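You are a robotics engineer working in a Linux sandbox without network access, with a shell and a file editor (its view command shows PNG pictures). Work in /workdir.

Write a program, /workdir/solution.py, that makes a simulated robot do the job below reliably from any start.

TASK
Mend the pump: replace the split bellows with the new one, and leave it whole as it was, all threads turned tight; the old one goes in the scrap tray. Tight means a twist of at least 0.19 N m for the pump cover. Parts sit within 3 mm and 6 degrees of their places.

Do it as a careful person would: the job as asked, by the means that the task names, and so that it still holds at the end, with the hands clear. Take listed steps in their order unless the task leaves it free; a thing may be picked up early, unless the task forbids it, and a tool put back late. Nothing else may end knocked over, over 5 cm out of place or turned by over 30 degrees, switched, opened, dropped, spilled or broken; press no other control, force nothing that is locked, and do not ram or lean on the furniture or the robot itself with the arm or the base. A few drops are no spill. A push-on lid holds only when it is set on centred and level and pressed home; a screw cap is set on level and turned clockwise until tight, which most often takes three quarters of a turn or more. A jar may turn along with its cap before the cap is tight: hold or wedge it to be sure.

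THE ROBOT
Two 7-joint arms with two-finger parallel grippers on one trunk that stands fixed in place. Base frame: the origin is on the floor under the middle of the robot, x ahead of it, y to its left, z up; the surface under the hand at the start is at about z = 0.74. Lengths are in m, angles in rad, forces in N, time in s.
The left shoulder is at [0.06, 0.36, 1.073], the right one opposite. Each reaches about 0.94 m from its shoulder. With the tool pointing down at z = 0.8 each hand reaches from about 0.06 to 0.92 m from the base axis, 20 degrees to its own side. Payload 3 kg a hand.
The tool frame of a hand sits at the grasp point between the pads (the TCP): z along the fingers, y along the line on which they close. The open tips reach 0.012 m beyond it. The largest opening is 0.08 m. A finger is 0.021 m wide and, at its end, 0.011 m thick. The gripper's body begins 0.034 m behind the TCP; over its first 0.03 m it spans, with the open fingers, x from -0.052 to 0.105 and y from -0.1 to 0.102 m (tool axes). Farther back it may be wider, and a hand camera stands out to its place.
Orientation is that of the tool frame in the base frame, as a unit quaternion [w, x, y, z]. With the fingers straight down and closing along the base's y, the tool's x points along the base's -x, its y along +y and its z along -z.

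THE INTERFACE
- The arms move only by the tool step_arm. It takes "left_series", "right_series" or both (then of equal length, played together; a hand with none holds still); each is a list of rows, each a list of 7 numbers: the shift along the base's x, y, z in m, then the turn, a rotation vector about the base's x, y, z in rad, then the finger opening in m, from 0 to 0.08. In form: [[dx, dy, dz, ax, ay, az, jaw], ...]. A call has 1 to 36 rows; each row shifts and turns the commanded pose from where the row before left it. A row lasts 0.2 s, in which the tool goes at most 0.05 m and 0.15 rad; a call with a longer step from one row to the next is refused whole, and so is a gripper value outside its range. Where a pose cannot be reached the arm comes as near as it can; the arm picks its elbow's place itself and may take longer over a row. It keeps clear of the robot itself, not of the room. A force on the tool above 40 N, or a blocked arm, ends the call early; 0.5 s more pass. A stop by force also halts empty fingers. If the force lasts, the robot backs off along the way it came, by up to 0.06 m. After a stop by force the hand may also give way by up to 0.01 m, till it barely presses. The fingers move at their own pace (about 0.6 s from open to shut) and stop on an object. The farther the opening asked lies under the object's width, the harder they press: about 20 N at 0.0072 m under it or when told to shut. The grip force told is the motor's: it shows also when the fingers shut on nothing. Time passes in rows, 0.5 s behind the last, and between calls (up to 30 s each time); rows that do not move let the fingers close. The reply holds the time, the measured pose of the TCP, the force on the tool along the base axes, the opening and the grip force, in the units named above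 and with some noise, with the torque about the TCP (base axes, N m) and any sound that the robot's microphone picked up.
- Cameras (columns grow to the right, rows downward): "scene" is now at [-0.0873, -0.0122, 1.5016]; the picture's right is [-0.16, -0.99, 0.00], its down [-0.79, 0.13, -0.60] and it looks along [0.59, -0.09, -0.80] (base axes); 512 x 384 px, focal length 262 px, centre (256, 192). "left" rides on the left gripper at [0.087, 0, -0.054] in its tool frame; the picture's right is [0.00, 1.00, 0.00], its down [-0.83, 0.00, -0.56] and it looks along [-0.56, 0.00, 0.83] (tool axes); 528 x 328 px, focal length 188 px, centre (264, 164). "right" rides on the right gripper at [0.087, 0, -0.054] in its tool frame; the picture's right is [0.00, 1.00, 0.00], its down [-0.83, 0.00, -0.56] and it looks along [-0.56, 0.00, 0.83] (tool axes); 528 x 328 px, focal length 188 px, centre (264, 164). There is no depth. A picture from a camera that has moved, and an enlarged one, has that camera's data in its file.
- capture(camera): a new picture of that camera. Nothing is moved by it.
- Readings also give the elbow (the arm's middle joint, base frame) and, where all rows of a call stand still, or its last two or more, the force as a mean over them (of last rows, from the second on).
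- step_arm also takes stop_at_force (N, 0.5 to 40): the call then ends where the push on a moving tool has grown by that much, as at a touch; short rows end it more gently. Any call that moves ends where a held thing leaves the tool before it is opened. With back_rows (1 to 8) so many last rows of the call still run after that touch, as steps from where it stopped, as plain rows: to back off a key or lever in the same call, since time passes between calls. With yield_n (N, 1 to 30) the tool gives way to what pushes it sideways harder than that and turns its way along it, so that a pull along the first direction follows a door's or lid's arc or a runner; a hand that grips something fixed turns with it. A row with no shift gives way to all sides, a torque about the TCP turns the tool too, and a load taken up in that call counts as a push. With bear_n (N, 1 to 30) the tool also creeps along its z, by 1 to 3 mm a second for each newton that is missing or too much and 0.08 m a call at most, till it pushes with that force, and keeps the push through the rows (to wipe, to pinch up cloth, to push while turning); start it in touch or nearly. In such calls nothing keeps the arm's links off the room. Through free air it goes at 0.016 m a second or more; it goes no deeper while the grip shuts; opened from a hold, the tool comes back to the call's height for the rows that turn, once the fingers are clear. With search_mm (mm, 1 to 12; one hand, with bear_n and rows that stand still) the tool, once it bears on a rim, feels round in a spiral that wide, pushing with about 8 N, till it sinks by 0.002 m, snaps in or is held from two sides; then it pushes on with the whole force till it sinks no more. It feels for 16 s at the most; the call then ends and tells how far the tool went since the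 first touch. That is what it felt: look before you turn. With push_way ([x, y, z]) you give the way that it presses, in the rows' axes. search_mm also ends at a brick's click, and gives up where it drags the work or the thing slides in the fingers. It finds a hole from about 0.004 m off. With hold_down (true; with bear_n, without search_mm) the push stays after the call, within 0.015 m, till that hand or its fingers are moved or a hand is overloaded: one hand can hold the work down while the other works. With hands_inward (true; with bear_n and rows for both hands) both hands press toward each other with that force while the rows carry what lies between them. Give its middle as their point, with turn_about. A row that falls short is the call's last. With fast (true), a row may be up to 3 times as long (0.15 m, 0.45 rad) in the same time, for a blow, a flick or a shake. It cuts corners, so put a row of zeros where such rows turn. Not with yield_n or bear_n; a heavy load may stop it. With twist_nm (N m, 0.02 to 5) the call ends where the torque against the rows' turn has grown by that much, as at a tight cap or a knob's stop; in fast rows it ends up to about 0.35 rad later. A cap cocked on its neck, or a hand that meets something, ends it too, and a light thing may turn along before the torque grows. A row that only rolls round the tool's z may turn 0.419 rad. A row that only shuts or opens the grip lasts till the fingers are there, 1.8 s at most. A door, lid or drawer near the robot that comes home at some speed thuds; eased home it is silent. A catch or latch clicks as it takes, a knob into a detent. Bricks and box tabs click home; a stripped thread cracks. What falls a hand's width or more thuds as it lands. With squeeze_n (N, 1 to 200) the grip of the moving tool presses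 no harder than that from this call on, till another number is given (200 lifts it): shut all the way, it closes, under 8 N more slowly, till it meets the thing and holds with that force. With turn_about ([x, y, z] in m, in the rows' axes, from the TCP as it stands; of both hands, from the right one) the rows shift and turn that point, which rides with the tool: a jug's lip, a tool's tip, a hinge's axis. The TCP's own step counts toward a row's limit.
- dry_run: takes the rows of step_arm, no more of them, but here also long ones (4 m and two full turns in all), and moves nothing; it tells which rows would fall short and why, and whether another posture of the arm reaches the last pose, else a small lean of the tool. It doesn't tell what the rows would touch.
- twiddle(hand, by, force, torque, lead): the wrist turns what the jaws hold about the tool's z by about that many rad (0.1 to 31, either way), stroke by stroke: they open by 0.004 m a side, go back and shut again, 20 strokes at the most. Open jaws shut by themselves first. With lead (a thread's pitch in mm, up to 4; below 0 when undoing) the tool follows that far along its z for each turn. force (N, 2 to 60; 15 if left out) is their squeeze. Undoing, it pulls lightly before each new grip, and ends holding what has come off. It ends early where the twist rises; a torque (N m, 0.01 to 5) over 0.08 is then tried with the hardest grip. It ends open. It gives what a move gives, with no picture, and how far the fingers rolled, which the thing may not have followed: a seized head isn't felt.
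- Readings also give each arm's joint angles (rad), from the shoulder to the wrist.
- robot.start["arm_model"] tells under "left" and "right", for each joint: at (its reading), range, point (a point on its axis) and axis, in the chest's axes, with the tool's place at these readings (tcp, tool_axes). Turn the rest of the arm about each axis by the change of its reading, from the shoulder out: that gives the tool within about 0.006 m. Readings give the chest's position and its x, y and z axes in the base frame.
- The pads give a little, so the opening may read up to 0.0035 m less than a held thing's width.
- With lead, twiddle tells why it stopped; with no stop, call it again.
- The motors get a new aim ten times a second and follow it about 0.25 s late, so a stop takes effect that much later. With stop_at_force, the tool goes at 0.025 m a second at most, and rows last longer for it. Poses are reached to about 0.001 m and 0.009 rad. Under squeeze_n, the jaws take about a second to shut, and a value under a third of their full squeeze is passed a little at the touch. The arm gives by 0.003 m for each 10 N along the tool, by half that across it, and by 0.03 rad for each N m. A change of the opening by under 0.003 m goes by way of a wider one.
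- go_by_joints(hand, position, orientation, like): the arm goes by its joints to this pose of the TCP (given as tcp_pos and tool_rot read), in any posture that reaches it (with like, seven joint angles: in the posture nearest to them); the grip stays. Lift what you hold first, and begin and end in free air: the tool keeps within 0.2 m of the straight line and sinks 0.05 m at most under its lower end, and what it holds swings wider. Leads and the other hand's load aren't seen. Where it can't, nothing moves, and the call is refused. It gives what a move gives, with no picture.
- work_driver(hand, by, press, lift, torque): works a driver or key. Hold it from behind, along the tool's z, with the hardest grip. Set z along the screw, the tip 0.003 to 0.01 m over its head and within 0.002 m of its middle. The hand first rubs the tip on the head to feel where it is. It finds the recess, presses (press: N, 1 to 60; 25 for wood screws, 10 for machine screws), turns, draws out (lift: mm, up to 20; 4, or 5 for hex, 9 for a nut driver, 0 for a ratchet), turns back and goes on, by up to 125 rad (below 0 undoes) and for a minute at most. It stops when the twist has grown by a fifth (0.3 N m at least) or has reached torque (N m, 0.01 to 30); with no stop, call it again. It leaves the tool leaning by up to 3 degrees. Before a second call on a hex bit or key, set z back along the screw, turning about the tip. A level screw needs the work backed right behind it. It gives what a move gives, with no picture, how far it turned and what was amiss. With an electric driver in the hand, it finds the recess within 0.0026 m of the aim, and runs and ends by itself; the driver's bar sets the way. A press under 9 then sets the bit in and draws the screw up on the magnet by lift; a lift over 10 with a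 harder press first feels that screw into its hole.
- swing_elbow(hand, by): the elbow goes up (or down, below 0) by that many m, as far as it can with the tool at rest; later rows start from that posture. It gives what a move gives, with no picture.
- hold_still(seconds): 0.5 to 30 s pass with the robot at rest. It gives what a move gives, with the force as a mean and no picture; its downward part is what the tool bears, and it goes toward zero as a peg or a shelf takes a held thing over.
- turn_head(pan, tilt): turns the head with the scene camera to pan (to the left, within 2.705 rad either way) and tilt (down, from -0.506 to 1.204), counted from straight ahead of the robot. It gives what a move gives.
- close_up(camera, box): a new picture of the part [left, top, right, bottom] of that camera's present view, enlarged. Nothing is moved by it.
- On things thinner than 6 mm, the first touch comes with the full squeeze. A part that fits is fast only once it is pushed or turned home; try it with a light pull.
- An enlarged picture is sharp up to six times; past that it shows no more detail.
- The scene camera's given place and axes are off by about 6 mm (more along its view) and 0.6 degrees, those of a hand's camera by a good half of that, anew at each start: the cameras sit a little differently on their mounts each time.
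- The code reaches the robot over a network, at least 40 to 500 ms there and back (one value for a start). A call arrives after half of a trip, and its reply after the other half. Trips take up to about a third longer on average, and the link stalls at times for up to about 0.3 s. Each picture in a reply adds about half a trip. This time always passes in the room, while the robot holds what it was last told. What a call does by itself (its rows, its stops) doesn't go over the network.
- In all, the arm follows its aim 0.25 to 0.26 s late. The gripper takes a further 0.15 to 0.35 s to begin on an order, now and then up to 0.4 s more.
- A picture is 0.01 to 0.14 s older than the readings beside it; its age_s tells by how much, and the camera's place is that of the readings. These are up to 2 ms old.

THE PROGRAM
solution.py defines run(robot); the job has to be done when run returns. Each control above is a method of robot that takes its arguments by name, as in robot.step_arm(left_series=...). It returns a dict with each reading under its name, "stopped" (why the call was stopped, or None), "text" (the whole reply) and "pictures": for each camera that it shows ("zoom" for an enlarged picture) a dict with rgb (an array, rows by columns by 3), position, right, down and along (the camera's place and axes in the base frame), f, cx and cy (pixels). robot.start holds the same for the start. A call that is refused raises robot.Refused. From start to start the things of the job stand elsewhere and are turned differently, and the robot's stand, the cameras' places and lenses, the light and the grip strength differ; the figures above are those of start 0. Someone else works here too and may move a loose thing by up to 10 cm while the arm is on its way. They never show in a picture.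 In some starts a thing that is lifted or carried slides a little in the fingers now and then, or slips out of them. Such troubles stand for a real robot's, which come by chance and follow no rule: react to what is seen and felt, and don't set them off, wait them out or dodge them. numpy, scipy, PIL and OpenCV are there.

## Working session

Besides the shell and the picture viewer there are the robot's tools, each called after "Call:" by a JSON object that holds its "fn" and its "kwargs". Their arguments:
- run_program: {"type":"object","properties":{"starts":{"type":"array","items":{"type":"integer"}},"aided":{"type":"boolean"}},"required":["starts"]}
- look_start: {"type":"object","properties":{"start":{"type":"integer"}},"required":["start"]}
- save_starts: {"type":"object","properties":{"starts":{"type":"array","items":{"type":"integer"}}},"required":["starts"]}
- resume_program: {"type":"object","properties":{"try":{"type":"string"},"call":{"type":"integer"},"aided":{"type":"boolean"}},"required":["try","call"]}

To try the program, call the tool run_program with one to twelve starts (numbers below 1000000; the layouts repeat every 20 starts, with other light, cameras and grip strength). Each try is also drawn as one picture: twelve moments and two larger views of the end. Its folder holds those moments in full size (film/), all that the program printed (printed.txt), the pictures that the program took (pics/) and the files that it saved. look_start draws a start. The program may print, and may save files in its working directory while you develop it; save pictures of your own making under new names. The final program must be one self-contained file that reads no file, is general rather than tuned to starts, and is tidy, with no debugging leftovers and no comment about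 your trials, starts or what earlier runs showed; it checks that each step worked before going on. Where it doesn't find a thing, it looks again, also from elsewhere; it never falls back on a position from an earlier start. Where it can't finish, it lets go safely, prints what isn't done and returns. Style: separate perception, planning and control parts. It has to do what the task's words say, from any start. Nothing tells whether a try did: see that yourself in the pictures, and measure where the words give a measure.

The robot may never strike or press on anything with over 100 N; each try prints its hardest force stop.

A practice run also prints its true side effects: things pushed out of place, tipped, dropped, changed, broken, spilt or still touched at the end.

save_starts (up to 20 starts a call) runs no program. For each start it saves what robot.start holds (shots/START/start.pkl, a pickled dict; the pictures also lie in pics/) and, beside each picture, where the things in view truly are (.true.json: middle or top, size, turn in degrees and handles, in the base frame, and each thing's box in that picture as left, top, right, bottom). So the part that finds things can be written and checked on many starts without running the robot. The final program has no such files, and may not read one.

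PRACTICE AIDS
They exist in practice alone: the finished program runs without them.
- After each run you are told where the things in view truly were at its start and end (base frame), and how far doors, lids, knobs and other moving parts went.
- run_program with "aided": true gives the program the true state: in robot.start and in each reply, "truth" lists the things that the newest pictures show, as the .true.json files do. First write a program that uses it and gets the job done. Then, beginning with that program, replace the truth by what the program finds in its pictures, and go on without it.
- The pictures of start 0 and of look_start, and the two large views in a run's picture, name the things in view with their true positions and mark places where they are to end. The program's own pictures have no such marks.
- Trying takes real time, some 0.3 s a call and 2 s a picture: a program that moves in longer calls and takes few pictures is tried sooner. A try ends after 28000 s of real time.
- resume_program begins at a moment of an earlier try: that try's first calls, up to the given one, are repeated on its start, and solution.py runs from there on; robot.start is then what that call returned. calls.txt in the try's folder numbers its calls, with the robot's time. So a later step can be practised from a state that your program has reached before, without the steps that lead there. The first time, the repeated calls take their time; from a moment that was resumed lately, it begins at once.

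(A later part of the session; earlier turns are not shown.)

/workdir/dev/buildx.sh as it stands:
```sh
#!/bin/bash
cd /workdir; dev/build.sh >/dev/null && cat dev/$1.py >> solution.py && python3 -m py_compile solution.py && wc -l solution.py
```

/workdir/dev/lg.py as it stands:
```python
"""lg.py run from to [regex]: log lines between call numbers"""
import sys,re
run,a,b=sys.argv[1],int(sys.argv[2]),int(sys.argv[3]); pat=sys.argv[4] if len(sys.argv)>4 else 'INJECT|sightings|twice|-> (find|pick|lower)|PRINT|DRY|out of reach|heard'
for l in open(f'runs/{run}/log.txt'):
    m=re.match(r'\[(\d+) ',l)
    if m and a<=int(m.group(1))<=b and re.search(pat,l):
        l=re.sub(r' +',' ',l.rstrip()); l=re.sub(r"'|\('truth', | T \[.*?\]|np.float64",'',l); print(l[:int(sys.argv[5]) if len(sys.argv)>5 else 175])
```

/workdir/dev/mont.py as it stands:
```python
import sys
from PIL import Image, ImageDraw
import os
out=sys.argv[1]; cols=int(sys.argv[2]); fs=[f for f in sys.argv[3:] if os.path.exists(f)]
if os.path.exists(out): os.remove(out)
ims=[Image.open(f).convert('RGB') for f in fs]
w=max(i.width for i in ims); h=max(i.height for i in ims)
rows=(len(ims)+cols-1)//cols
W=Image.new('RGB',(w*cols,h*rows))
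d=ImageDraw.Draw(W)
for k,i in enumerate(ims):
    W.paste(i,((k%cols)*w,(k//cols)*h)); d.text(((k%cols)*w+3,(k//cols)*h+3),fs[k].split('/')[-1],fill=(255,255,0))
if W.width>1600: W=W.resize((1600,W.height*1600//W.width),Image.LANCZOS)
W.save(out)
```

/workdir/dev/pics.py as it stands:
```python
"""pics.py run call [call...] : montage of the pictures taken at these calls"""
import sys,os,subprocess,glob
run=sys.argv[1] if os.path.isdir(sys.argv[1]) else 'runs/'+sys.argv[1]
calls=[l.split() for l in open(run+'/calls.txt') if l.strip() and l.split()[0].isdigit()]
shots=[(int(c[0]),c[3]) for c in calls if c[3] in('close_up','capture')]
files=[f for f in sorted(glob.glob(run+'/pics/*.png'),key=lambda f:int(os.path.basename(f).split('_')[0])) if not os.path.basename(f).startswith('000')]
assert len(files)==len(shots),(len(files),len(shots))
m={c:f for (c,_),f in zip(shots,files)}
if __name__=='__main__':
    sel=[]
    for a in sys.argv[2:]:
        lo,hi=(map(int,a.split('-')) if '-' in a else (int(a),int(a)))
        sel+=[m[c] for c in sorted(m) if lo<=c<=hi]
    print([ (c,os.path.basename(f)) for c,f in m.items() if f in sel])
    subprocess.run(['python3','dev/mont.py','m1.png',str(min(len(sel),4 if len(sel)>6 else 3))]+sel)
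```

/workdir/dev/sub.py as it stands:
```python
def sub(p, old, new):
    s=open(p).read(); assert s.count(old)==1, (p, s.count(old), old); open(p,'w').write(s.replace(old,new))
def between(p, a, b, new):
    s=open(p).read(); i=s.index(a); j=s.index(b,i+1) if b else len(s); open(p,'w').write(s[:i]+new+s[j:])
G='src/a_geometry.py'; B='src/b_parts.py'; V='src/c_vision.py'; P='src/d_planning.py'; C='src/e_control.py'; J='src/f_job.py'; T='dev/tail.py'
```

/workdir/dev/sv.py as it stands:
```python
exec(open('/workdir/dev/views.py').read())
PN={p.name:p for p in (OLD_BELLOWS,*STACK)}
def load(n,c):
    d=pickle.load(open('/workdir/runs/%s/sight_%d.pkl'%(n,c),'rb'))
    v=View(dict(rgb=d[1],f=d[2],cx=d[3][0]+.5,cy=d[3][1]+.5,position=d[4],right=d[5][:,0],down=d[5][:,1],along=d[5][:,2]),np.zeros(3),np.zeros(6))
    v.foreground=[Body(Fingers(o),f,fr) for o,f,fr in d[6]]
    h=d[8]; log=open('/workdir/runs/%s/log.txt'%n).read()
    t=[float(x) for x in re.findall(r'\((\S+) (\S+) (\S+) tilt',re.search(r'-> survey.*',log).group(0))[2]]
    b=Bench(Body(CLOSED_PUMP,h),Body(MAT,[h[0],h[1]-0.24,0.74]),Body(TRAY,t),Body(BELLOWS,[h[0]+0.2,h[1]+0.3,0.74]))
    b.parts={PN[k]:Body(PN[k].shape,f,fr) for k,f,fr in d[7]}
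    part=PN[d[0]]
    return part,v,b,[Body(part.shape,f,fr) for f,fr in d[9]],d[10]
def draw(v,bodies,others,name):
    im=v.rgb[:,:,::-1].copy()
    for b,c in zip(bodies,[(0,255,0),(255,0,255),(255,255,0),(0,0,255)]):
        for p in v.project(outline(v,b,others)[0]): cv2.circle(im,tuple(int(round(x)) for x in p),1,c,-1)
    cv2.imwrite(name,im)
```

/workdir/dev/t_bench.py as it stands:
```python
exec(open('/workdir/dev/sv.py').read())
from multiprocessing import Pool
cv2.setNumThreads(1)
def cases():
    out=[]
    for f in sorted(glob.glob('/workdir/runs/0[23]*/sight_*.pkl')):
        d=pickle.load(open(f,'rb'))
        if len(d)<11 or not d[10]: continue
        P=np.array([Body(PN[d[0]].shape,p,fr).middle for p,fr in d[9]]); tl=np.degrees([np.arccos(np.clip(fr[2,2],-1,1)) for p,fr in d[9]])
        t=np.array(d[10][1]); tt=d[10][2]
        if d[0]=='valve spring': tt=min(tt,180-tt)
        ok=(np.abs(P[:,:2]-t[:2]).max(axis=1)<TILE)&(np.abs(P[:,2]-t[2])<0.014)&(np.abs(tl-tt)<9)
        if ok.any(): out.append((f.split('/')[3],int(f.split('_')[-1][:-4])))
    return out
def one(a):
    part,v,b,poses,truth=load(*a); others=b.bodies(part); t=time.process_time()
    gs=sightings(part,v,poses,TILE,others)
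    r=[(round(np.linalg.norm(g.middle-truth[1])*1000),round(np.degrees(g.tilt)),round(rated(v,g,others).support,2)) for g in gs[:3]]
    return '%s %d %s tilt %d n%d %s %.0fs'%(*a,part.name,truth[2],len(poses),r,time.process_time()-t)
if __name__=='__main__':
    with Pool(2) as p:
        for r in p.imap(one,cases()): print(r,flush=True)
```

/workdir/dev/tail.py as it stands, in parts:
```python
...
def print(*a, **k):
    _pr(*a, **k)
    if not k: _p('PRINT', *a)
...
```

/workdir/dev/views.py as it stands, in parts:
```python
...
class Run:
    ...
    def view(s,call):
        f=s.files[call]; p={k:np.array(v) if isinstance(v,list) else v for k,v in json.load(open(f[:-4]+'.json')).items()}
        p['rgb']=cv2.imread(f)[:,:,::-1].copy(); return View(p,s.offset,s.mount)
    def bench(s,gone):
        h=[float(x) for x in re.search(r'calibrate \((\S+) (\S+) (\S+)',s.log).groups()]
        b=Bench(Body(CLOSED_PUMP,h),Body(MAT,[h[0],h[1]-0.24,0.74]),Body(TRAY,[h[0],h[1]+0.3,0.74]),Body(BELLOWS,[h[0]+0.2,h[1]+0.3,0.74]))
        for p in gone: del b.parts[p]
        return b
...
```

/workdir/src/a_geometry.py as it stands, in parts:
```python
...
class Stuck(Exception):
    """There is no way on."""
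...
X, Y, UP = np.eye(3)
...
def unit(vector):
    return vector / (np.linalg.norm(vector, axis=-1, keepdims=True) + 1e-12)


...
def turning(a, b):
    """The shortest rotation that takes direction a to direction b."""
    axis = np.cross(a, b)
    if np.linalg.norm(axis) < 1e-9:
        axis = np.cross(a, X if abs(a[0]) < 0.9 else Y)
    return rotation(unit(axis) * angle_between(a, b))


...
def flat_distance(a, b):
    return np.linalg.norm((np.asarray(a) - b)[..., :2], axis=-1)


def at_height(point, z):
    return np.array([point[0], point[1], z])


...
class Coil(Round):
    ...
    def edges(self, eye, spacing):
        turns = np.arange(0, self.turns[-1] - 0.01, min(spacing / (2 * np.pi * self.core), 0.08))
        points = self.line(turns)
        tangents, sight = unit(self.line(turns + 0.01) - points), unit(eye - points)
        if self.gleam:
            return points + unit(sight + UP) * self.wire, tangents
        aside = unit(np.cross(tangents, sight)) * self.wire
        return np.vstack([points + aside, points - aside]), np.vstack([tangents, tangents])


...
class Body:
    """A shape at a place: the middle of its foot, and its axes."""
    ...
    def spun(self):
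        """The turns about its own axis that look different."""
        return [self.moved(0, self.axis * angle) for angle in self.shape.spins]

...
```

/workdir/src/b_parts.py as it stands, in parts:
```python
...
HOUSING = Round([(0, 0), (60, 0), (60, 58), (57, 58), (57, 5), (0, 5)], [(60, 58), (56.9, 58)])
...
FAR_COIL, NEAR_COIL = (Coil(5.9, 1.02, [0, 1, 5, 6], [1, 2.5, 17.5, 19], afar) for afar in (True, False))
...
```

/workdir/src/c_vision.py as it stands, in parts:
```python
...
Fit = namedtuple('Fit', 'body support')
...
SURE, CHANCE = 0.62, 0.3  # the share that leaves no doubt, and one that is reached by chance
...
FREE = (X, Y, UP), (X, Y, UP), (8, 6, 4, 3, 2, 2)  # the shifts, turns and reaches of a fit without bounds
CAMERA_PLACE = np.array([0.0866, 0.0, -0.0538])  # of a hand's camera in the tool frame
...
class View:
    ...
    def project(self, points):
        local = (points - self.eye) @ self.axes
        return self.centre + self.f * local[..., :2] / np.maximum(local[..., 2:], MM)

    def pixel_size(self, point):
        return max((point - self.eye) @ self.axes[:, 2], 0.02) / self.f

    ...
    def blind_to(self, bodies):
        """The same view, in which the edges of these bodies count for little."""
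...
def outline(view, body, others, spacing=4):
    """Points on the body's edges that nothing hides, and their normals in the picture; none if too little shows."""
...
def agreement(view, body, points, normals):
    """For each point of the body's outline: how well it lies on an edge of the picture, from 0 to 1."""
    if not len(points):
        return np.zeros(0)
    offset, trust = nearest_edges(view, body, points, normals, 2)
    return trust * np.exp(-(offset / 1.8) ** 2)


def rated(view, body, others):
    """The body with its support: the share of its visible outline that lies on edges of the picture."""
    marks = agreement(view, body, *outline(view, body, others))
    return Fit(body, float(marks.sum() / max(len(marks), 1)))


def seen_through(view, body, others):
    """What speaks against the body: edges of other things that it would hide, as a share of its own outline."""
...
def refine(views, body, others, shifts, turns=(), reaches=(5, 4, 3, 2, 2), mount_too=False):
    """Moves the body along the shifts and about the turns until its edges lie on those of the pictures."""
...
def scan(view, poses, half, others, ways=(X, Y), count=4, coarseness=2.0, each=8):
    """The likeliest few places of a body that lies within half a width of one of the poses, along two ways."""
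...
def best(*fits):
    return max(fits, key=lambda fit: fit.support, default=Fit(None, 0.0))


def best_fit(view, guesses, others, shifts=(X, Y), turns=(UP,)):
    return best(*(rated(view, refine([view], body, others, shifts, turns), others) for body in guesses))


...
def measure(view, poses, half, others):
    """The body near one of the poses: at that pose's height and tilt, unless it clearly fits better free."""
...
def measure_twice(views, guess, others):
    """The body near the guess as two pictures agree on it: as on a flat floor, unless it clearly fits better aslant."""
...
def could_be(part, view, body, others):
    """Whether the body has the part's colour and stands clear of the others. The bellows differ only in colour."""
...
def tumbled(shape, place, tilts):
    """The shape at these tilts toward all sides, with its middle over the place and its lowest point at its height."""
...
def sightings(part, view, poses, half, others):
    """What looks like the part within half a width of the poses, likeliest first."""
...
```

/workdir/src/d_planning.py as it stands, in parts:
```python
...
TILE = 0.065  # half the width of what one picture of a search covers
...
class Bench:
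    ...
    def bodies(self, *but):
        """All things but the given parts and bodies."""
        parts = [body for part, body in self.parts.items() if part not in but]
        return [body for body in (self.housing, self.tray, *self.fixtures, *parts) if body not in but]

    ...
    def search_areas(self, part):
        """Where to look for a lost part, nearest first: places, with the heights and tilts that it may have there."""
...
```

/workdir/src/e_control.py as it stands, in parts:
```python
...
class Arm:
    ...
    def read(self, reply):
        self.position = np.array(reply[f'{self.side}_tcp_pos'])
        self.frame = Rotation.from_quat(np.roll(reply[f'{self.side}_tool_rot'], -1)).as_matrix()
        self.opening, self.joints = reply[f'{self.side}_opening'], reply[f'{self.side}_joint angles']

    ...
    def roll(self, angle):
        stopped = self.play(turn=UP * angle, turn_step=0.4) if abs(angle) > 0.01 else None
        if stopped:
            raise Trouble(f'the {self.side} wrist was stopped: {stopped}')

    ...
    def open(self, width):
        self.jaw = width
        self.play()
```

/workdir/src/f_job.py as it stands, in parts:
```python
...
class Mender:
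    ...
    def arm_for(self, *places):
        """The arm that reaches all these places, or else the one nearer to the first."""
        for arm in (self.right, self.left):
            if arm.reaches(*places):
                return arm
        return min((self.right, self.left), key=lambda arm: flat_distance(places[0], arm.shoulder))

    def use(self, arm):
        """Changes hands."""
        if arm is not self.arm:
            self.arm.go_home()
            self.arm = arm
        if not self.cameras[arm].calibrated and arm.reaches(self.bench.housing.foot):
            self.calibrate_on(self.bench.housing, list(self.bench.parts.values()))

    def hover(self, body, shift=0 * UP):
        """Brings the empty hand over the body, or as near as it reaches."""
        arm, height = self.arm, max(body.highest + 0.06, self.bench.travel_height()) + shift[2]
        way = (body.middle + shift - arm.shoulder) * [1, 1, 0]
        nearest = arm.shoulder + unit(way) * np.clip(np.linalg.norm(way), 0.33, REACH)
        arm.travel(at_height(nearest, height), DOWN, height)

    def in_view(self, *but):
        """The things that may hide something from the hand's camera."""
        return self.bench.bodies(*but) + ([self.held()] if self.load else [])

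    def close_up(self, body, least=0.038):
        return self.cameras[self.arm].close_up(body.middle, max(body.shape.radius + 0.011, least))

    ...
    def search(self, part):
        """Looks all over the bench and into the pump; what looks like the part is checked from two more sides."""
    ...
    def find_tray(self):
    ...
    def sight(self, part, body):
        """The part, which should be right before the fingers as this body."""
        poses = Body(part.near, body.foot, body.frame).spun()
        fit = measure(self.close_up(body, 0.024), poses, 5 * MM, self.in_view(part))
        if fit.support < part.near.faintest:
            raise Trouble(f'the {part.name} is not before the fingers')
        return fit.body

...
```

```bash
cd /workdir; python3 dev/lg.py 040_start17 100 165 "INJECT|sightings|twice|-> search" 190; echo; python3 dev/lg.py 040_start16 100 165 "INJECT|sightings|twice|-> search" 190; grep "out of reach" runs/040_start17/log.txt | head -2 | cut -c1-330
```

```text
[113 157] INJECT valve spring from pump row 2 of 8
[123 171] sightings 32 poses at [ 0.43 -0.22 0.75]: [] 1.6s
[125 174] sightings 489 poses at [ 0.43 -0.22 0.77]: [(0.3903 -0.1648 0.7816 tilt 12.5), (0.3888 -0.2754 0.7958 tilt 23.6), (0.3913 -0.2756 0.7866 tilt 20.4)] 16.5s
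[129 193] measure_twice (0.3811 -0.1653 0.7841 tilt 91.5) sup 0.07 colour [110. 111. 125.] 3.1s
[134 201] measure_twice (0.3869 -0.2771 0.7891 tilt 156.9) sup 0.00 colour [130.5 118.5 109. ] 3.3s
[137 206] sightings 32 poses at [ 0.3 -0.22 0.75]: [] 1.4s
[139 210] sightings 32 poses at [ 0.43 -0.35 0.75]: [(0.4029 -0.3320 0.7480 tilt 93.7), (0.4077 -0.3089 0.7495 tilt 102.1)] 1.9s
[143 214] measure_twice (0.4017 -0.3099 0.7479 tilt 91.6) sup 0.46 colour [58. 54. 49.] 4.0s
[147 221] measure_twice (0.4049 -0.3101 0.7471 tilt 90.1) sup 0.46 colour [60. 61. 53.] 3.9s
[150 228] sightings 32 poses at [ 0.43 -0.09 0.75]: [] 2.3s
[152 232] sightings 32 poses at [ 0.56 -0.22 0.75]: [] 1.9s
[154 236] sightings 32 poses at [ 0.3 -0.35 0.75]: [] 1.8s
[156 241] sightings 32 poses at [ 0.3 -0.09 0.75]: [] 2.2s
[158 246] sightings 32 poses at [ 0.56 -0.35 0.75]: [] 1.7s
[160 250] sightings 32 poses at [ 0.56 -0.09 0.75]: [] 2.0s
[162 254] sightings 163 poses at [ 0.43 -0.22 0.75]: [] 5.7s
[164 262] sightings 32 poses at [ 0.43 -0.48 0.75]: [] 1.8s

[112 174] INJECT valve spring from pump row 0 of 8
[122 190] sightings 32 poses at [ 0.53 -0.07 0.75]: [] 1.5s
[124 193] sightings 489 poses at [ 0.53 -0.07 0.77]: [(0.5205 -0.1046 0.7868 tilt 95.1), (0.5162 -0.1265 0.7848 tilt 91.2), (0.5262 -0.1316 0.7644 tilt 91.5)] 16.4s
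[128 213] measure_twice (0.5156 -0.1020 0.7968 tilt 101.2) sup 0.46 colour [78.5 71.5 66. ] 4.4s
[132 221] measure_twice (0.5193 -0.1276 0.7835 tilt 90.0) sup 0.39 colour [65. 55.5 48.5] 4.3s
[135 228] sightings 32 poses at [ 0.66 -0.07 0.75]: [] 1.5s
[137 232] sightings 32 poses at [ 0.53 -0.2 0.75]: [] 1.9s
[139 237] sightings 32 poses at [0.53 0.06 0.75]: [] 2.2s
[141 241] sightings 32 poses at [ 0.4 -0.07 0.75]: [] 1.9s
[143 246] sightings 32 poses at [ 0.66 -0.2 0.75]: [] 1.4s
[145 250] sightings 32 poses at [0.66 0.06 0.75]: [] 1.5s
[147 255] sightings 32 poses at [ 0.4 -0.2 0.75]: [] 2.0s
[149 260] sightings 32 poses at [0.4 0.06 0.75]: [] 2.0s
[151 264] sightings 163 poses at [ 0.53 -0.07 0.75]: [] 7.2s
[153 274] sightings 32 poses at [ 0.53 -0.33 0.75]: [] 1.8s
[155 280] sightings 32 poses at [0.53 0.19 0.75]: [(0.5007 0.1530 0.7446 tilt 89.6)] 1.8s
[159 285] measure_twice (0.4966 0.1331 0.7537 tilt 90.2) sup 0.16 colour [75. 89. 56.] 4.0s
[162 295] sightings 32 poses at [ 0.66 -0.33 0.75]: [] 2.0s
[164 299] sightings 32 poses at [ 0.4 -0.33 0.75]: [] 1.9s
[211 432]    step [0.2993, -0.5328, 0.9335] F [0.5, -0.2, 0.1] T [-0.04, -0.04, 0.02] op 0.036 right hand out of reach, approached as far as the arm can: row 3 (row 3: the arm would meet the robot's body; short by 0.039 m and 0.0 rad)
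[300 742]    step [0.3002, -0.52, 0.9358] F [-0.1, -0.5, -0.2] T [0.02, 0.0, 0.01] op 0.036 right hand out of reach, approached as far as the arm can: row 3 (row 3: the arm would meet the robot's body; short by 0.025 m and 0.0 rad)
```

```bash
cd /workdir; cat > /tmp/m.py <<'E'
import sys,subprocess
sys.argv=['x','040_start17']; exec(open('dev/pics.py').read().split("if __name__")[0]); a=[m[c] for c in (139,141,143)]
sys.argv=['x','040_start16']; exec(open('dev/pics.py').read().split("if __name__")[0]); a+=[m[c] for c in (124,126,128)]
subprocess.run(['python3','dev/mont.py','m1.png','3']+a)
E
python3 /tmp/m.py; python3 dev/lg.py 040_start17 205 214 "step|sightings|TROUBLE" 200
```

```text
[206 409] sightings 32 poses at [ 0.43 -0.61 0.75]: [] 3.0s
[208 418] sightings 32 poses at [0.43 0.17 0.75]: [] 2.8s
[210 427] sightings 32 poses at [ 0.3 -0.61 0.75]: [] 3.0s
[211 432] step [0.2993, -0.5328, 0.9335] F [0.5, -0.2, 0.1] op 0.036 right hand out of reach, approached as far as the arm can: row 3 (row 3: the arm would meet the robots body; short by 0.039 m and 0
[211 432] TROUBLE in search the right arm does not reach [0.301 0.17 0.935]
[211 432] TROUBLE in find the right arm does not reach [0.301 0.17 0.935]
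```

View /workdir/m1.png

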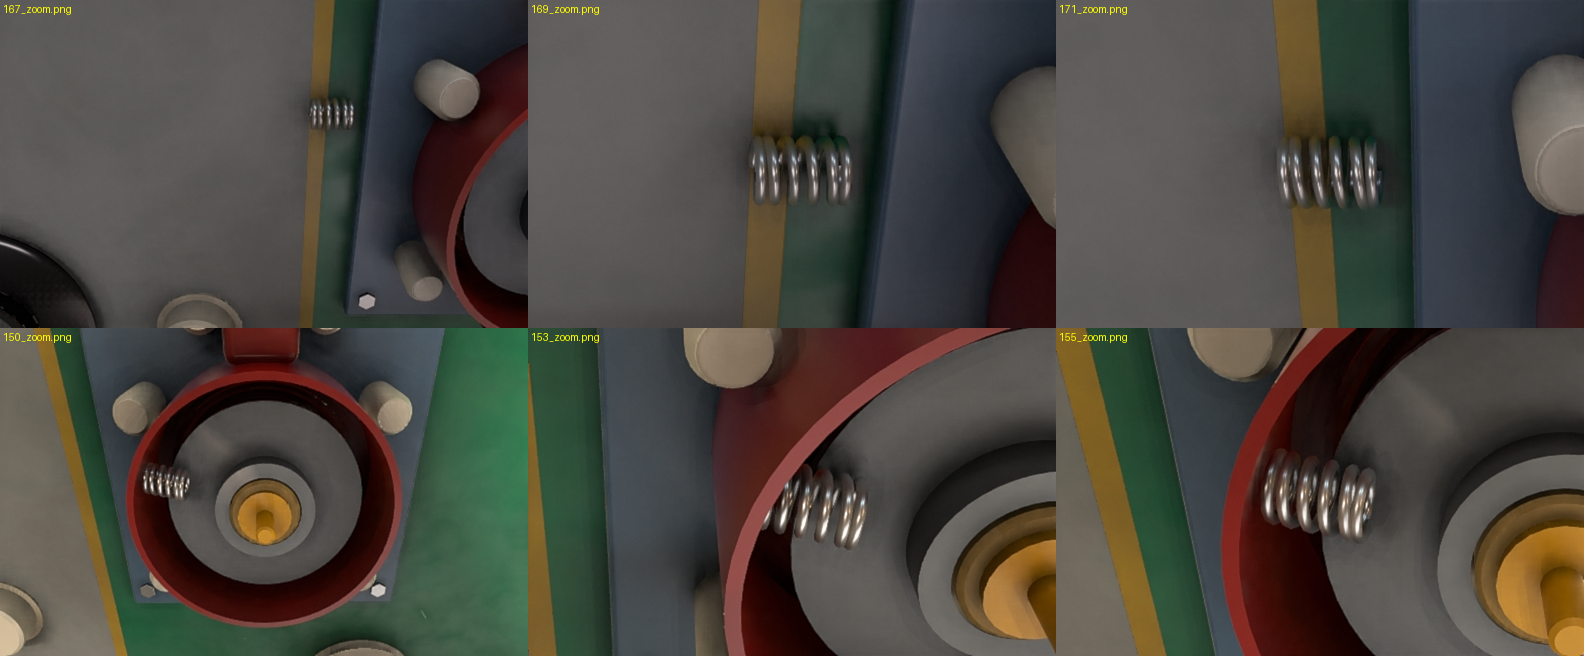

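```bash
cd /workdir; cat > /tmp/d.py <<'E'
exec(open('/workdir/dev/sv.py').read())
import subprocess
def getrun(name):
    r=Run.__new__(Run); s=r; s.dir=run='/workdir/runs/'+name
    calls=[l.split() for l in open(run+'/calls.txt') if l.strip() and l.split()[0].isdigit()]
    shots=[int(c[0]) for c in calls if c[3] in('close_up','capture')]
    files=[f for f in sorted(glob.glob(run+'/pics/*.png'),key=lambda f:int(os.path.basename(f).split('_')[0])) if not os.path.basename(f).startswith('000')]
    s.files=dict(zip(shots,files)); s.log=open(run+'/log.txt').read()
    s.mount=np.array(re.search(r'calibrate .* mount \[(.*?)\]',s.log).group(1).split(),float)/1000
    st=pickle.load(open('/workdir/shots/%s/start.pkl'%name.split('start')[1],'rb'))
    s.offset=st['pictures']['right']['position']-np.array(st['right_tcp_pos'])-Rotation.from_quat(np.roll(st['right_tool_rot'],-1)).as_matrix()@CAMERA_PLACE
    return r
fs=[]
for name,sc,cs in (('040_start17',139,(141,143)),('040_start16',124,(126,128))):
    part,v,b,poses,truth=load(name,sc); others=b.bodies(part); r=getrun(name)
    g=sightings(part,v,poses,TILE,others)[0]; vs=[r.view(c) for c in cs]
    for shape in (FAR_COIL,NEAR_COIL):
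        f=measure_twice(vs,Body(shape,g.foot,g.frame),others)
        print(name,shape is NEAR_COIL,round(f.support,2),np.round((f.body.middle-truth[1])*1000,1),round(np.degrees(f.body.tilt)),truth[2],[round(best_fit(w,[f.body],others).support,2) for w in vs],[round(seen_through(w,f.body,others),2) for w in vs],
              [round(measure(w,f.body.spun(),0.012,others).support,2) for w in vs])
        fn='/tmp/%s_%d.png'%(name,shape is NEAR_COIL); draw(vs[1],[f.body],others,fn); fs.append(fn)
subprocess.run(['python3','dev/mont.py','m1.png','2']+fs)
E
python3 /tmp/d.py; python3 dev/lg.py 040_start15 100 260 "INJECT|twice|-> search|measure.* tilt [89]|-> (pick|lower)|PRINT" 170
```

```text
040_start17 False 0.45 [-1.9  1.1  0.6] 91 90 [0.45, 0.5] [np.float64(0.0), np.float64(0.0)] [0.46, 0.54]
040_start17 True 0.48 [ 0.1  0.3 -0.1] 90 90 [0.48, 0.54] [np.float64(0.0), np.float64(0.0)] [0.48, 0.54]
040_start16 False 0.48 [-0.9  0.8 -0.2] 101 100 [0.48, 0.54] [np.float64(0.0), np.float64(0.0)] [0.48, 0.55]
040_start16 True 0.38 [ 1.3 -0.8 -3.4] 83 100 [0.38, 0.47] [np.float64(0.0), np.float64(0.0)] [0.53, 0.5]
[117 177] -> pick (op, 0.0138, hold, 0, grip, (0.0004 0.0000 0.0159 tilt 179.9), rot, [-0.0, -0.0, -0.0])
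[117 177] INJECT valve spring from pump row 4 of 8
[119 183] PRINT Once more: injected drop of the valve spring.
[133 216] measure_twice (0.5677 -0.1653 0.8004 tilt 96.7) sup -0.05 colour [130. 122. 121.] 3.2s
[138 224] measure_twice (0.5894 -0.2776 0.7875 tilt 180.0) sup 0.00 colour [139. 124. 109.] 3.6s
[149 245] measure_twice (0.5860 -0.3497 0.7619 tilt 180.0) sup 0.69 colour [99. 94. 87.] 3.8s
[149 245] -> search ([0.586, -0.3497, 0.7519], tilt 180, [0.586, -0.35, 0.75], 0))
[160 266] -> pick (op, 0.0136, hold, 0, grip, (-0.0044 0.0000 0.0179 tilt 179.9), rot, [-0.0, 0.0, 0.52])
[160 266] INJECT valve spring from bench row 0 of 4
[162 273] PRINT Once more: injected drop of the valve spring.
[175 288] measure_twice (0.5719 -0.3882 0.7620 tilt 180.0) sup 0.71 colour [89. 85. 78.] 3.4s
[175 288] -> search ([0.5719, -0.3882, 0.752], tilt 180, [0.572, -0.388, 0.75], 0))
[189 313] -> pick (op, 0.0134, hold, 0, grip, (-0.0044 -0.0000 0.0206 tilt 177.3), rot, [0.0, 0.0, -0.0])
[198 332] PRINT Once more: there is nothing under the valve spring where it should stand.
[213 356] -> lower (gap -3.3, off, [-0.5, -0.2], tilt 0, rot, [-0.0, -0.05, -0.01])
[230 384] -> pick (op, 0.0069, hold, 0, grip, (-0.0003 -0.0000 0.0261 tilt 179.8), rot, [0.0, 0.0, -0.01])
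[230 384] INJECT vent valve from pump row 6 of 8
[232 390] PRINT Once more: injected drop of the vent valve.
[245 431] measure_twice (0.6211 -0.2227 0.8070 tilt 115.0) sup 0.35 colour [47. 35. 17.] 5.0s
[249 439] measure_twice (0.6231 -0.2205 0.8149 tilt 180.0) sup 0.23 colour [46. 34. 17.] 5.2s
[256 458] measure_twice (0.6237 -0.0402 0.7635 tilt 69.0) sup 0.20 colour [52. 31.5 16. ] 4.3s
[260 465] measure_twice (0.6174 -0.0298 0.7628 tilt 96.2) sup 0.12 colour [54. 33. 19.] 4.0s
```

```bash
cd /workdir; cat > /tmp/p.py <<'E'
exec(open('dev/sub.py').read())
sub(G,'''        if self.gleam:
            return points + unit(sight + UP) * self.wire, tangents
''','''        if self.gleam:  # seen from the side, its far half is in the shade
            lit = (unit(points * [1, 1, 0]) * sight).sum(axis=1) > -1.2 * np.abs(sight[:, 2])
            return (points + unit(sight + UP) * self.wire)[lit], tangents[lit]
''')
E
python3 /tmp/p.py; python3 /tmp/d.py; python3 dev/t_bench.py > /tmp/bench2.txt; diff <(sed 's/ [0-9]*s$//' /tmp/bench1.txt) <(sed 's/ [0-9]*s$//' /tmp/bench2.txt) | grep '^[<>]'
```

```text
040_start17 False 0.59 [-1.5  1.3  0.4] 93 90 [0.61, 0.59] [np.float64(0.0), np.float64(0.0)] [0.69, 0.63]
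040_start17 True 0.48 [ 0.1  0.3 -0.1] 90 90 [0.48, 0.54] [np.float64(0.0), np.float64(0.0)] [0.48, 0.54]
040_start16 False 0.46 [-0.6  1.4 -0.2] 104 100 [0.54, 0.46] [np.float64(0.0), np.float64(0.0)] [0.58, 0.51]
040_start16 True 0.41 [ 4.5 -3.2 -9.6] 90 100 [0.41, 0.44] [np.float64(0.0), np.float64(0.0)] [0.41, 0.44]
< 030_start3 465 valve spring tilt 90 n489 [(4, 95, 0.67), (6, 85, 0.54)]
> 030_start3 465 valve spring tilt 90 n489 [(8, 98, 0.83), (1, 92, 0.79), (6, 84, 0.69)]
> 039_start12 417 split bellows tilt 39 n293 [(1, 40, 0.67)]
> 039_start12 496 new bellows tilt 0 n45 [(15, 172, 0.83), (8, 149, 0.72), (1, 0, 0.69)]
> 039_start12 532 new bellows tilt 0 n45 [(2, 0, 0.69), (7, 147, 0.64)]
> 039_start14 111 pump cover tilt 0 n2 [(1, 0, 0.77), (10, 179, 0.72), (7, 175, 0.56)]
> 039_start14 255 split bellows tilt 90 n45 [(19, 90, 0.58), (18, 95, 0.52), (15, 90, 0.47)]
> 039_start14 85 pump cover tilt 6 n2 [(1, 6, 0.75), (9, 174, 0.68)]
> 039_start15 258 split bellows tilt 0 n45 [(24, 180, 0.79), (1, 0, 0.69), (13, 153, 0.55)]
> 039_start15 561 pump cover tilt 47 n293 [(1, 46, 0.71), (17, 121, 0.55)]
> 039_start15 87 pump cover tilt 0 n2 [(1, 0, 0.77), (9, 180, 0.69)]
```

View /workdir/m1.png

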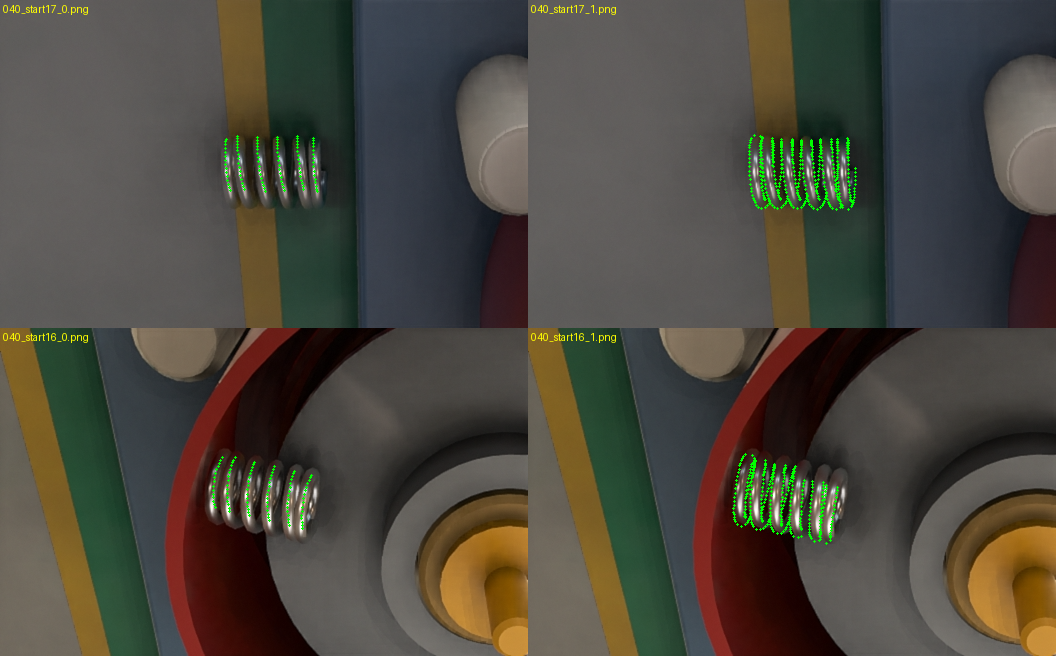

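```bash
cd /workdir; cat > /tmp/p.py <<'E'
exec(open('dev/sub.py').read())
between(J,'    def search(self, part):','    def find_tray(self):','''    def search(self, part):
        """Looks over the bench and into the pump until the part is seen beyond doubt; else takes the likeliest."""
        likeliest = Fit(None, part.shape.faintest + 0.05)
        for area in self.bench.search_areas(part):
            with suppress(OutOfReach):
                for fit in self.candidates(part, *area):
                    if fit.support >= SURE:
                        return fit.body
                    likeliest = best(fit, likeliest)
        if likeliest.body is None:
            raise Stuck(f'the {part.name} is not to be found')
        self.use(self.arm_for(likeliest.body.middle))
        self.hover(likeliest.body)
        return likeliest.body

    def candidates(self, part, place, heights, tilts):
        """What looks like the part in one area, each measured from two more sides."""
        area, others = Body(HOUSING, at_height(place, np.mean(heights) - HOUSING.height / 2)), self.in_view(part)
        self.use(self.arm_for(place))
        self.hover(area, 0.07 * UP)
        view = self.close_up(area, TILE + part.shape.radius + 0.01)
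        poses = [pose for z in heights for pose in tumbled(part.shape, at_height(place, z), tilts)]
        for guess in sightings(part, view, poses, TILE, others)[:2]:
            views = []
            for shift in np.array([[-0.015, -0.025, 0.02], [0.015, 0.025, 0.02]]):
                self.hover(guess, shift)
                views.append(self.close_up(guess, part.shape.radius + 0.025))
            fit = measure_twice(views, guess, others)
            if could_be(part, views[0], fit.body, others):
                yield fit

''')
E
python3 /tmp/p.py; echo "1.0 valve" > dev/drop.cfg; dev/buildx.sh x_drop
```

```text
1753 solution.py
```

Call:
{"fn": "run_program", "kwargs": {"starts": [16,17,18], "aided": true}}

```text
start 16: the program ran to its end; ended at 1667 s after 590 calls; force stops 0; side effects: none; picture: runs/041_start16/film.png
truly, at the start (base frame, m): new bellows middle [0.698, 0.002, 0.763], turned -79.0 degrees; pump button middle [0.53, -0.07, 0.818], turned -90.0 degrees; pump cover middle [0.53, -0.07, 0.814], turned -90.0 degrees; scrap tray top [0.537, 0.195, 0.744], turned -16.0 degrees; scrap tray middle [0.537, 0.195, 0.755], turned -16.0 degrees; pump lid housing middle [0.52, -0.07, 0.779], turned -90.0 degrees; leaflet middle [0.908, -0.091, 0.873], turned -88.0 degrees
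truly, at the end (base frame, m): new bellows middle [0.698, 0.002, 0.763], turned -79.0 degrees; pressure plate middle [0.529, -0.071, 0.792], turned -90.0 degrees; vent valve middle [0.562, -0.17, 0.753], turned -140.0 degrees; valve spring middle [0.439, -0.3, 0.75], turned 17.0 degrees; pump button middle [0.629, -0.249, 0.752], turned -90.0 degrees; pump cover middle [0.609, -0.37, 0.753], turned 66.0 degrees; split bellows middle [0.529, -0.071, 0.778], turned -90.0 degrees; scrap tray top [0.537, 0.195, 0.744], turned -16.0 degrees; spare stopper middle [0.5, -0.6, 0.755], turned 90.0 degrees; cream spares box left inner wall middle [0.507, -0.722, 0.741], turned to 0.0 degrees (shut 90.0, open 0.0); cream spares box left wall top middle [0.507, -0.754, 0.741], turned to 0.0 degrees (shut 90.0, open 0.0); cream spares box left front ear middle [0.424, -0.797, 0.741], turned to -0.0 degrees (shut 90.0, open 0.0); cream spares box left outer wall middle [0.507, -0.787, 0.741], turned to -0.0 degrees (shut 90.0, open 0.0); scrap tray middle [0.537, 0.195, 0.755], turned -16.0 degrees
truly, parts that move: cream spares box left inner wall turns from 90 (shut) to 0 (open) degrees: 0 at the start, 0 to 0 on the way, 0 at the end; cream spares box left wall top turns from 90 (shut) to 0 (open) degrees: 0 at the start, 0 to 0 on the way, 0 at the end; cream spares box left front ear turns from 90 (shut) to 0 (open) degrees: -0 at the start, -0 to -0 on the way, -0 at the end; cream spares box left outer wall turns from 90 (shut) to 0 (open) degrees: -0 at the start, -0 to -0 on the way, -0 at the end; cream spares box left back ear turns from 90 (shut) to 0 (open) degrees: 0 at the start, 0 to 0 on the way, 0 at the end; cream spares box left lid wing turns from 90 (shut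) to 0 (open) degrees: 0 at the start, 0 to 0 on the way, 0 at the end
Once more: injected drop of the valve spring.
Once more: injected drop of the vent valve.
Gave up: the vent valve is not to be found. Not done: take the vent valve off; take the pressure plate off; put the split bellows in the scrap tray; put the new bellows in; put the pressure plate in; put the vent valve in; put the valve spring in; put the pump button in; put the pump cover in; screw the cover tight; see that the split bellows still lies in the tray.

start 17: the program ran to its end; ended at 1472 s after 740 calls; force stops 0; side effects: none; picture: runs/041_start17/film.png
truly, at the start (base frame, m): new bellows middle [0.636, 0.001, 0.763], turned -112.0 degrees; pump button middle [0.43, -0.22, 0.818], turned -90.0 degrees; pump cover middle [0.43, -0.22, 0.814], turned -90.0 degrees; scrap tray top [0.407, 0.017, 0.744], turned -67.0 degrees; scrap tray middle [0.407, 0.017, 0.755], turned -67.0 degrees; pump lid housing middle [0.42, -0.22, 0.779], turned -90.0 degrees; leaflet middle [0.776, -0.298, 0.873], turned -101.0 degrees
truly, at the end (base frame, m): new bellows middle [0.432, -0.221, 0.778], turned -112.0 degrees; pump button middle [0.432, -0.22, 0.818], turned -87.0 degrees; pump cover middle [0.431, -0.22, 0.814], turned -23.0 degrees; split bellows middle [0.407, 0.016, 0.767], turned -94.0 degrees; scrap tray top [0.407, 0.017, 0.744], turned -67.0 degrees; pump lid housing middle [0.421, -0.22, 0.779], turned -89.0 degrees; spare stopper middle [0.4, -0.75, 0.755], turned 90.0 degrees
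truly, parts that move: cream spares box left inner wall turns from 90 (shut) to 0 (open) degrees: 0 at the start, 0 to 0 on the way, 0 at the end; cream spares box left wall top turns from 90 (shut) to 0 (open) degrees: 0 at the start, 0 to 0 on the way, 0 at the end; cream spares box left back ear turns from 90 (shut) to 0 (open) degrees: 0 at the start, 0 to 0 on the way, 0 at the end; cream spares box left outer wall turns from 90 (shut) to 0 (open) degrees: -0 at the start, -0 to -0 on the way, -0 at the end; cream spares box left lid wing turns from 90 (shut) to 0 (open) degrees: 0 at the start, 0 to 0 on the way, 0 at the end; cream spares box left front ear turns from 90 (shut) to 0 (open) degrees: -0 at the start, -0 to -0 on the way, -0 at the end
Once more: injected drop of the valve spring.
Once more: the valve spring is not before the fingers.
Once more: injected drop of the vent valve.
Once more: injected drop of the vent valve.
Once more: injected drop of the valve spring.
The pump is mended.

start 18: the program ran to its end; ended at 1050 s after 587 calls; force stops 0; side effects: none; picture: runs/041_start18/film.png
truly, at the start (base frame, m): new bellows middle [0.757, 0.158, 0.763], turned 36.0 degrees; pump button middle [0.63, -0.02, 0.818], turned -90.0 degrees; pump cover middle [0.63, -0.02, 0.814], turned -90.0 degrees; scrap tray top [0.58, 0.178, 0.744], turned -103.0 degrees; scrap tray middle [0.58, 0.178, 0.755], turned -103.0 degrees; pump lid housing middle [0.62, -0.02, 0.779], turned -90.0 degrees; spare stopper middle [0.6, -0.55, 0.755], turned 90.0 degrees
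truly, at the end (base frame, m): new bellows middle [0.631, -0.02, 0.778], turned 35.0 degrees; pump button middle [0.63, -0.019, 0.818], turned -95.0 degrees; pump cover middle [0.631, -0.02, 0.814], turned -24.0 degrees; split bellows middle [0.58, 0.177, 0.767], turned -89.0 degrees; scrap tray top [0.58, 0.178, 0.744], turned -103.0 degrees; spare stopper middle [0.6, -0.55, 0.755], turned 90.0 degrees; cream spares box left inner wall middle [0.607, -0.672, 0.741], turned to 0.0 degrees (shut 90.0, open 0.0); cream spares box left front ear middle [0.524, -0.747, 0.741], turned to -0.0 degrees (shut 90.0, open 0.0); cream spares box left wall top middle [0.607, -0.704, 0.741], turned to 0.0 degrees (shut 90.0, open 0.0); cream spares box left outer wall middle [0.607, -0.737, 0.741], turned to -0.0 degrees (shut 90.0, open 0.0)
truly, parts that move: cream spares box left inner wall turns from 90 (shut) to 0 (open) degrees: 0 at the start, 0 to 0 on the way, 0 at the end; cream spares box left front ear turns from 90 (shut) to 0 (open) degrees: -0 at the start, -0 to -0 on the way, -0 at the end; cream spares box left wall top turns from 90 (shut) to 0 (open) degrees: 0 at the start, 0 to 0 on the way, 0 at the end; cream spares box left outer wall turns from 90 (shut) to 0 (open) degrees: -0 at the start, -0 to -0 on the way, -0 at the end; cream spares box left back ear turns from 90 (shut) to 0 (open) degrees: 0 at the start, 0 to 0 on the way, 0 at the end; cream spares box left lid wing turns from 90 (shut) to 0 (open) degrees: 0 at the start, 0 to 0 on the way, 0 at the end
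Once more: injected drop of the valve spring.
Once more: injected drop of the valve spring.
Once more: injected drop of the vent valve.
Once more: injected drop of the vent valve.
The pump is mended.
```

```bash
cd /workdir; N=$(grep INJECT runs/041_start16/log.txt | tail -1 | sed 's/\[\([0-9]*\).*/\1/'); python3 dev/lg.py 041_start16 $N $((N+75)) "INJECT|sightings|twice|-> search" 190 | grep -v ": \[\] "
```

```text
[343 844] INJECT vent valve from pump row 1 of 7
[354 860] sightings 879 poses at [ 0.53 -0.07 0.77]: [(0.5102 -0.0715 0.8440 tilt 171.1), (0.5188 -0.0717 0.8231 tilt 156.6), (0.5265 -0.0778 0.8049 tilt 35.6)] 37.9s
[358 897] measure_twice (0.5284 -0.0719 0.7964 tilt 131.4) sup -1.41 colour [65. 49. 24.] 3.8s
[362 904] measure_twice (0.5187 -0.0726 0.8194 tilt 163.4) sup 0.28 colour [65. 48. 23.] 4.1s
[365 912] sightings 80 poses at [ 0.53 -0.2 0.75]: [(0.5498 -0.1614 0.7552 tilt 93.6)] 4.3s
[369 919] measure_twice (0.5621 -0.1685 0.7548 tilt 180.0) sup 0.24 colour [117. 77. 10.] 3.9s
[378 948] sightings 80 poses at [ 0.66 -0.2 0.75]: [(0.6092 -0.1844 0.7495 tilt 82.5)] 5.3s
[382 956] measure_twice (0.6034 -0.1884 0.7442 tilt 90.0) sup 0.16 colour [99.5 92. 57. ] 3.6s
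[385 964] sightings 80 poses at [ 0.4 -0.2 0.75]: [(0.4489 -0.1843 0.7494 tilt 82.9), (0.4424 -0.1844 0.7502 tilt 83.0), (0.4599 -0.1844 0.7505 tilt 82.9)] 5.1s
[389 972] measure_twice (0.4468 -0.1666 0.7411 tilt 90.0) sup 0.28 colour [36. 58.5 43. ] 3.5s
[393 979] measure_twice (0.4511 -0.1646 0.7328 tilt 90.0) sup 0.32 colour [39. 62. 47.] 3.6s
[406 1032] sightings 80 poses at [ 0.66 -0.33 0.75]: [(0.6950 -0.3803 0.7551 tilt 115.4), (0.6955 -0.3742 0.7540 tilt 115.4), (0.6931 -0.3857 0.7591 tilt 115.5)] 6.6s
[410 1042] measure_twice (0.6793 -0.3703 0.7495 tilt 116.3) sup 0.29 colour [90. 86. 76.] 3.3s
[414 1049] measure_twice (0.6504 -0.3815 0.7540 tilt 123.7) sup 0.20 colour [21. 20. 16.] 3.5s
```

```bash
cd /workdir; python3 dev/pics.py 041_start16 365-369; python3 - <<'E'
import pickle; print(pickle.load(open('/workdir/runs/041_start16/sight_365.pkl','rb'))[-1])
E
```

```text
[(365, '418_zoom.png'), (367, '420_zoom.png'), (369, '422_zoom.png')]
('truth', [0.562, -0.17, 0.753], 56)
```

View /workdir/m1.png

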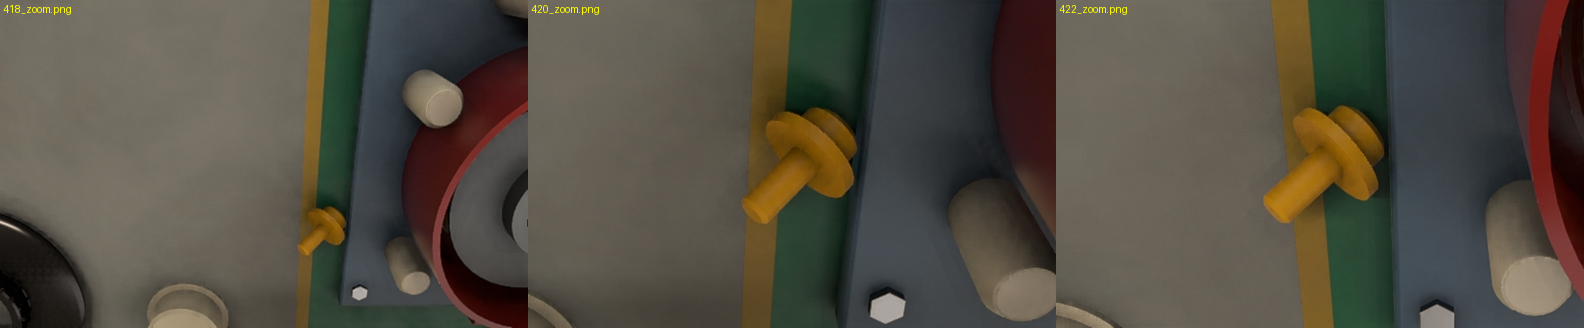

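```bash
cd /workdir; sed -n '/^def getrun/,/return r/p' /tmp/d.py >> dev/sv.py; cat > /tmp/d2.py <<'E'
exec(open('/workdir/dev/sv.py').read())
import subprocess
part,v,b,poses,truth=load('041_start16',365); others=b.bodies(part); T=np.array(truth[1])
print(np.degrees(np.unique(part.shape.rests)))
pixel=v.pixel_size(poses[0].middle); co=np.clip(part.shape.radius/pixel/12,2,5); print(pixel,co)
gs=scan(v.blind_to(others),poses,TILE,[],count=3000,coarseness=co,each=3)
n=0
for i,g in enumerate(gs):
    if flat_distance(g.middle,T)<0.006:
        f=rated(v,refine([v],g,others,*FREE),others)
        print(i,np.round((g.middle-T)*1000),round(np.degrees(g.tilt)),np.round(g.axis,2),could_be(part,v,g,others),round(f.support,2),round(np.degrees(f.body.tilt))); n+=1
        if n==1: first=f
        if n>5: break
print([ (i,np.round(g.middle,3).tolist(),round(np.degrees(g.tilt))) for i,g in enumerate(gs[:150]) if could_be(part,v,g,others)][:30])
r=getrun('041_start16'); vs=[r.view(c) for c in (367,369)]
f=measure_twice(vs,first.body,others); print(f.support,f.body.middle,np.degrees(f.body.tilt))
draw(vs[0],[f.body],others,'/tmp/a.png'); draw(vs[1],[f.body],others,'/tmp/b.png'); draw(v,[first.body],others,'/tmp/c.png')
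subprocess.run(['python3','dev/mont.py','m1.png','3','/tmp/c.png','/tmp/a.png','/tmp/b.png'])
E
python3 /tmp/d2.py
```

```text
[  0.  55.  90. 115. 180.]
0.000505268181893496 2.0
12 [ 0. -0. -2.] 90 [ 0.8  -0.61  0.  ] True 0.5 93
20 [-0. -1.  0.] 55 [ 0.56 -0.6   0.57] True 0.49 57
25 [-5.  2.  0.] 55 [-0.06 -0.82  0.57] True 0.28 55
29 [-2.  1.  0.] 55 [-0.27 -0.77  0.57] True 0.28 54
35 [ 3. -0. -4.] 115 [ 0.32  0.85 -0.42] True 0.35 109
42 [2. 0. 0.] 55 [ 0.38 -0.73  0.57] True 0.51 57
[(12, [0.562, -0.17, 0.751], 90), (15, [0.556, -0.17, 0.754], 180), (19, [0.536, -0.172, 0.751], 90), (20, [0.562, -0.171, 0.753], 55), (25, [0.557, -0.168, 0.753], 55), (26, [0.552, -0.168, 0.753], 55), (29, [0.56, -0.169, 0.753], 55), (35, [0.565, -0.17, 0.749], 115), (37, [0.534, -0.171, 0.751], 90), (42, [0.564, -0.17, 0.753], 55), (45, [0.56, -0.164, 0.749], 115), (46, [0.562, -0.166, 0.749], 115), (49, [0.562, -0.172, 0.751], 90), (51, [0.565, -0.171, 0.749], 115), (53, [0.558, -0.17, 0.751], 90), (57, [0.564, -0.168, 0.751], 90), (59, [0.555, -0.166, 0.751], 90), (67, [0.558, -0.168, 0.753], 55), (68, [0.555, -0.165, 0.753], 55), (72, [0.551, -0.166, 0.753], 55), (75, [0.567, -0.167, 0.751], 90), (80, [0.545, -0.169, 0.753], 55), (82, [0.555, -0.159, 0.749], 115), (85, [0.558, -0.158, 0.749], 115), (91, [0.553, -0.171, 0.753], 55), (96, [0.561, -0.169, 0.754], 0), (98, [0.582, -0.174, 0.749], 115), (103, [0.571, -0.172, 0.753], 55), (107, [0.567, -0.178, 0.749], 115), (111, [0.56, -0.177, 0.753], 55)]
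0.24316820924431795 [ 0.56219635 -0.16848918  0.73999174] 179.9999999650923
```

```bash
cd /workdir; cat > /tmp/d3.py <<'E'
exec(open('/workdir/dev/sv.py').read())
import subprocess
part,v,b,poses,truth=load('041_start16',365); others=b.bodies(part); T=np.array(truth[1])
r=getrun('041_start16'); vs=[r.view(c) for c in (367,369)]
ax=unit(np.array([0.5,-0.66,0.56])); g=Body(part.shape,T-ax*part.shape.height/2,turning(UP,ax))
g=refine(vs,g,others,*FREE); g=refine(vs,g,others,*FREE)
print(g.middle,np.degrees(g.tilt),[rated(w,g,others).support for w in (v,*vs)],[seen_through(w,g,others) for w in vs])
f=measure_twice(vs,g,others); print(f.support,f.body.middle,np.degrees(f.body.tilt))
def draw2(w,name):
    im=cv2.resize(w.rgb[:,:,::-1],None,fx=3,fy=3,interpolation=cv2.INTER_CUBIC); p,n=outline(w,g,others); a=agreement(w,g,p,n)
    for q,s in zip(w.project(p),a): cv2.circle(im,tuple(int(round((x+.5)*3)) for x in q),2,(0,int(255*s),int(255*(1-s))),-1)
    c=((w.project(g.middle)+.5)*3).astype(int); cv2.imwrite(name,im[max(c[1]-240,0):c[1]+240,c[0]-260:c[0]+260])
draw2(vs[0],'/tmp/a.png'); draw2(vs[1],'/tmp/b.png')
subprocess.run(['python3','dev/mont.py','m1.png','2','/tmp/a.png','/tmp/b.png'])
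E
python3 /tmp/d3.py
```

```text
[ 0.5619373  -0.17046408  0.75356328] 56.252058554016166 [0.45464752640290607, 0.6393193689205068, 0.6308549965471506] [np.float64(0.0), np.float64(0.0)]
0.6469528989756005 [ 0.56213477 -0.1704884   0.75325497] 55.00104332351858
```

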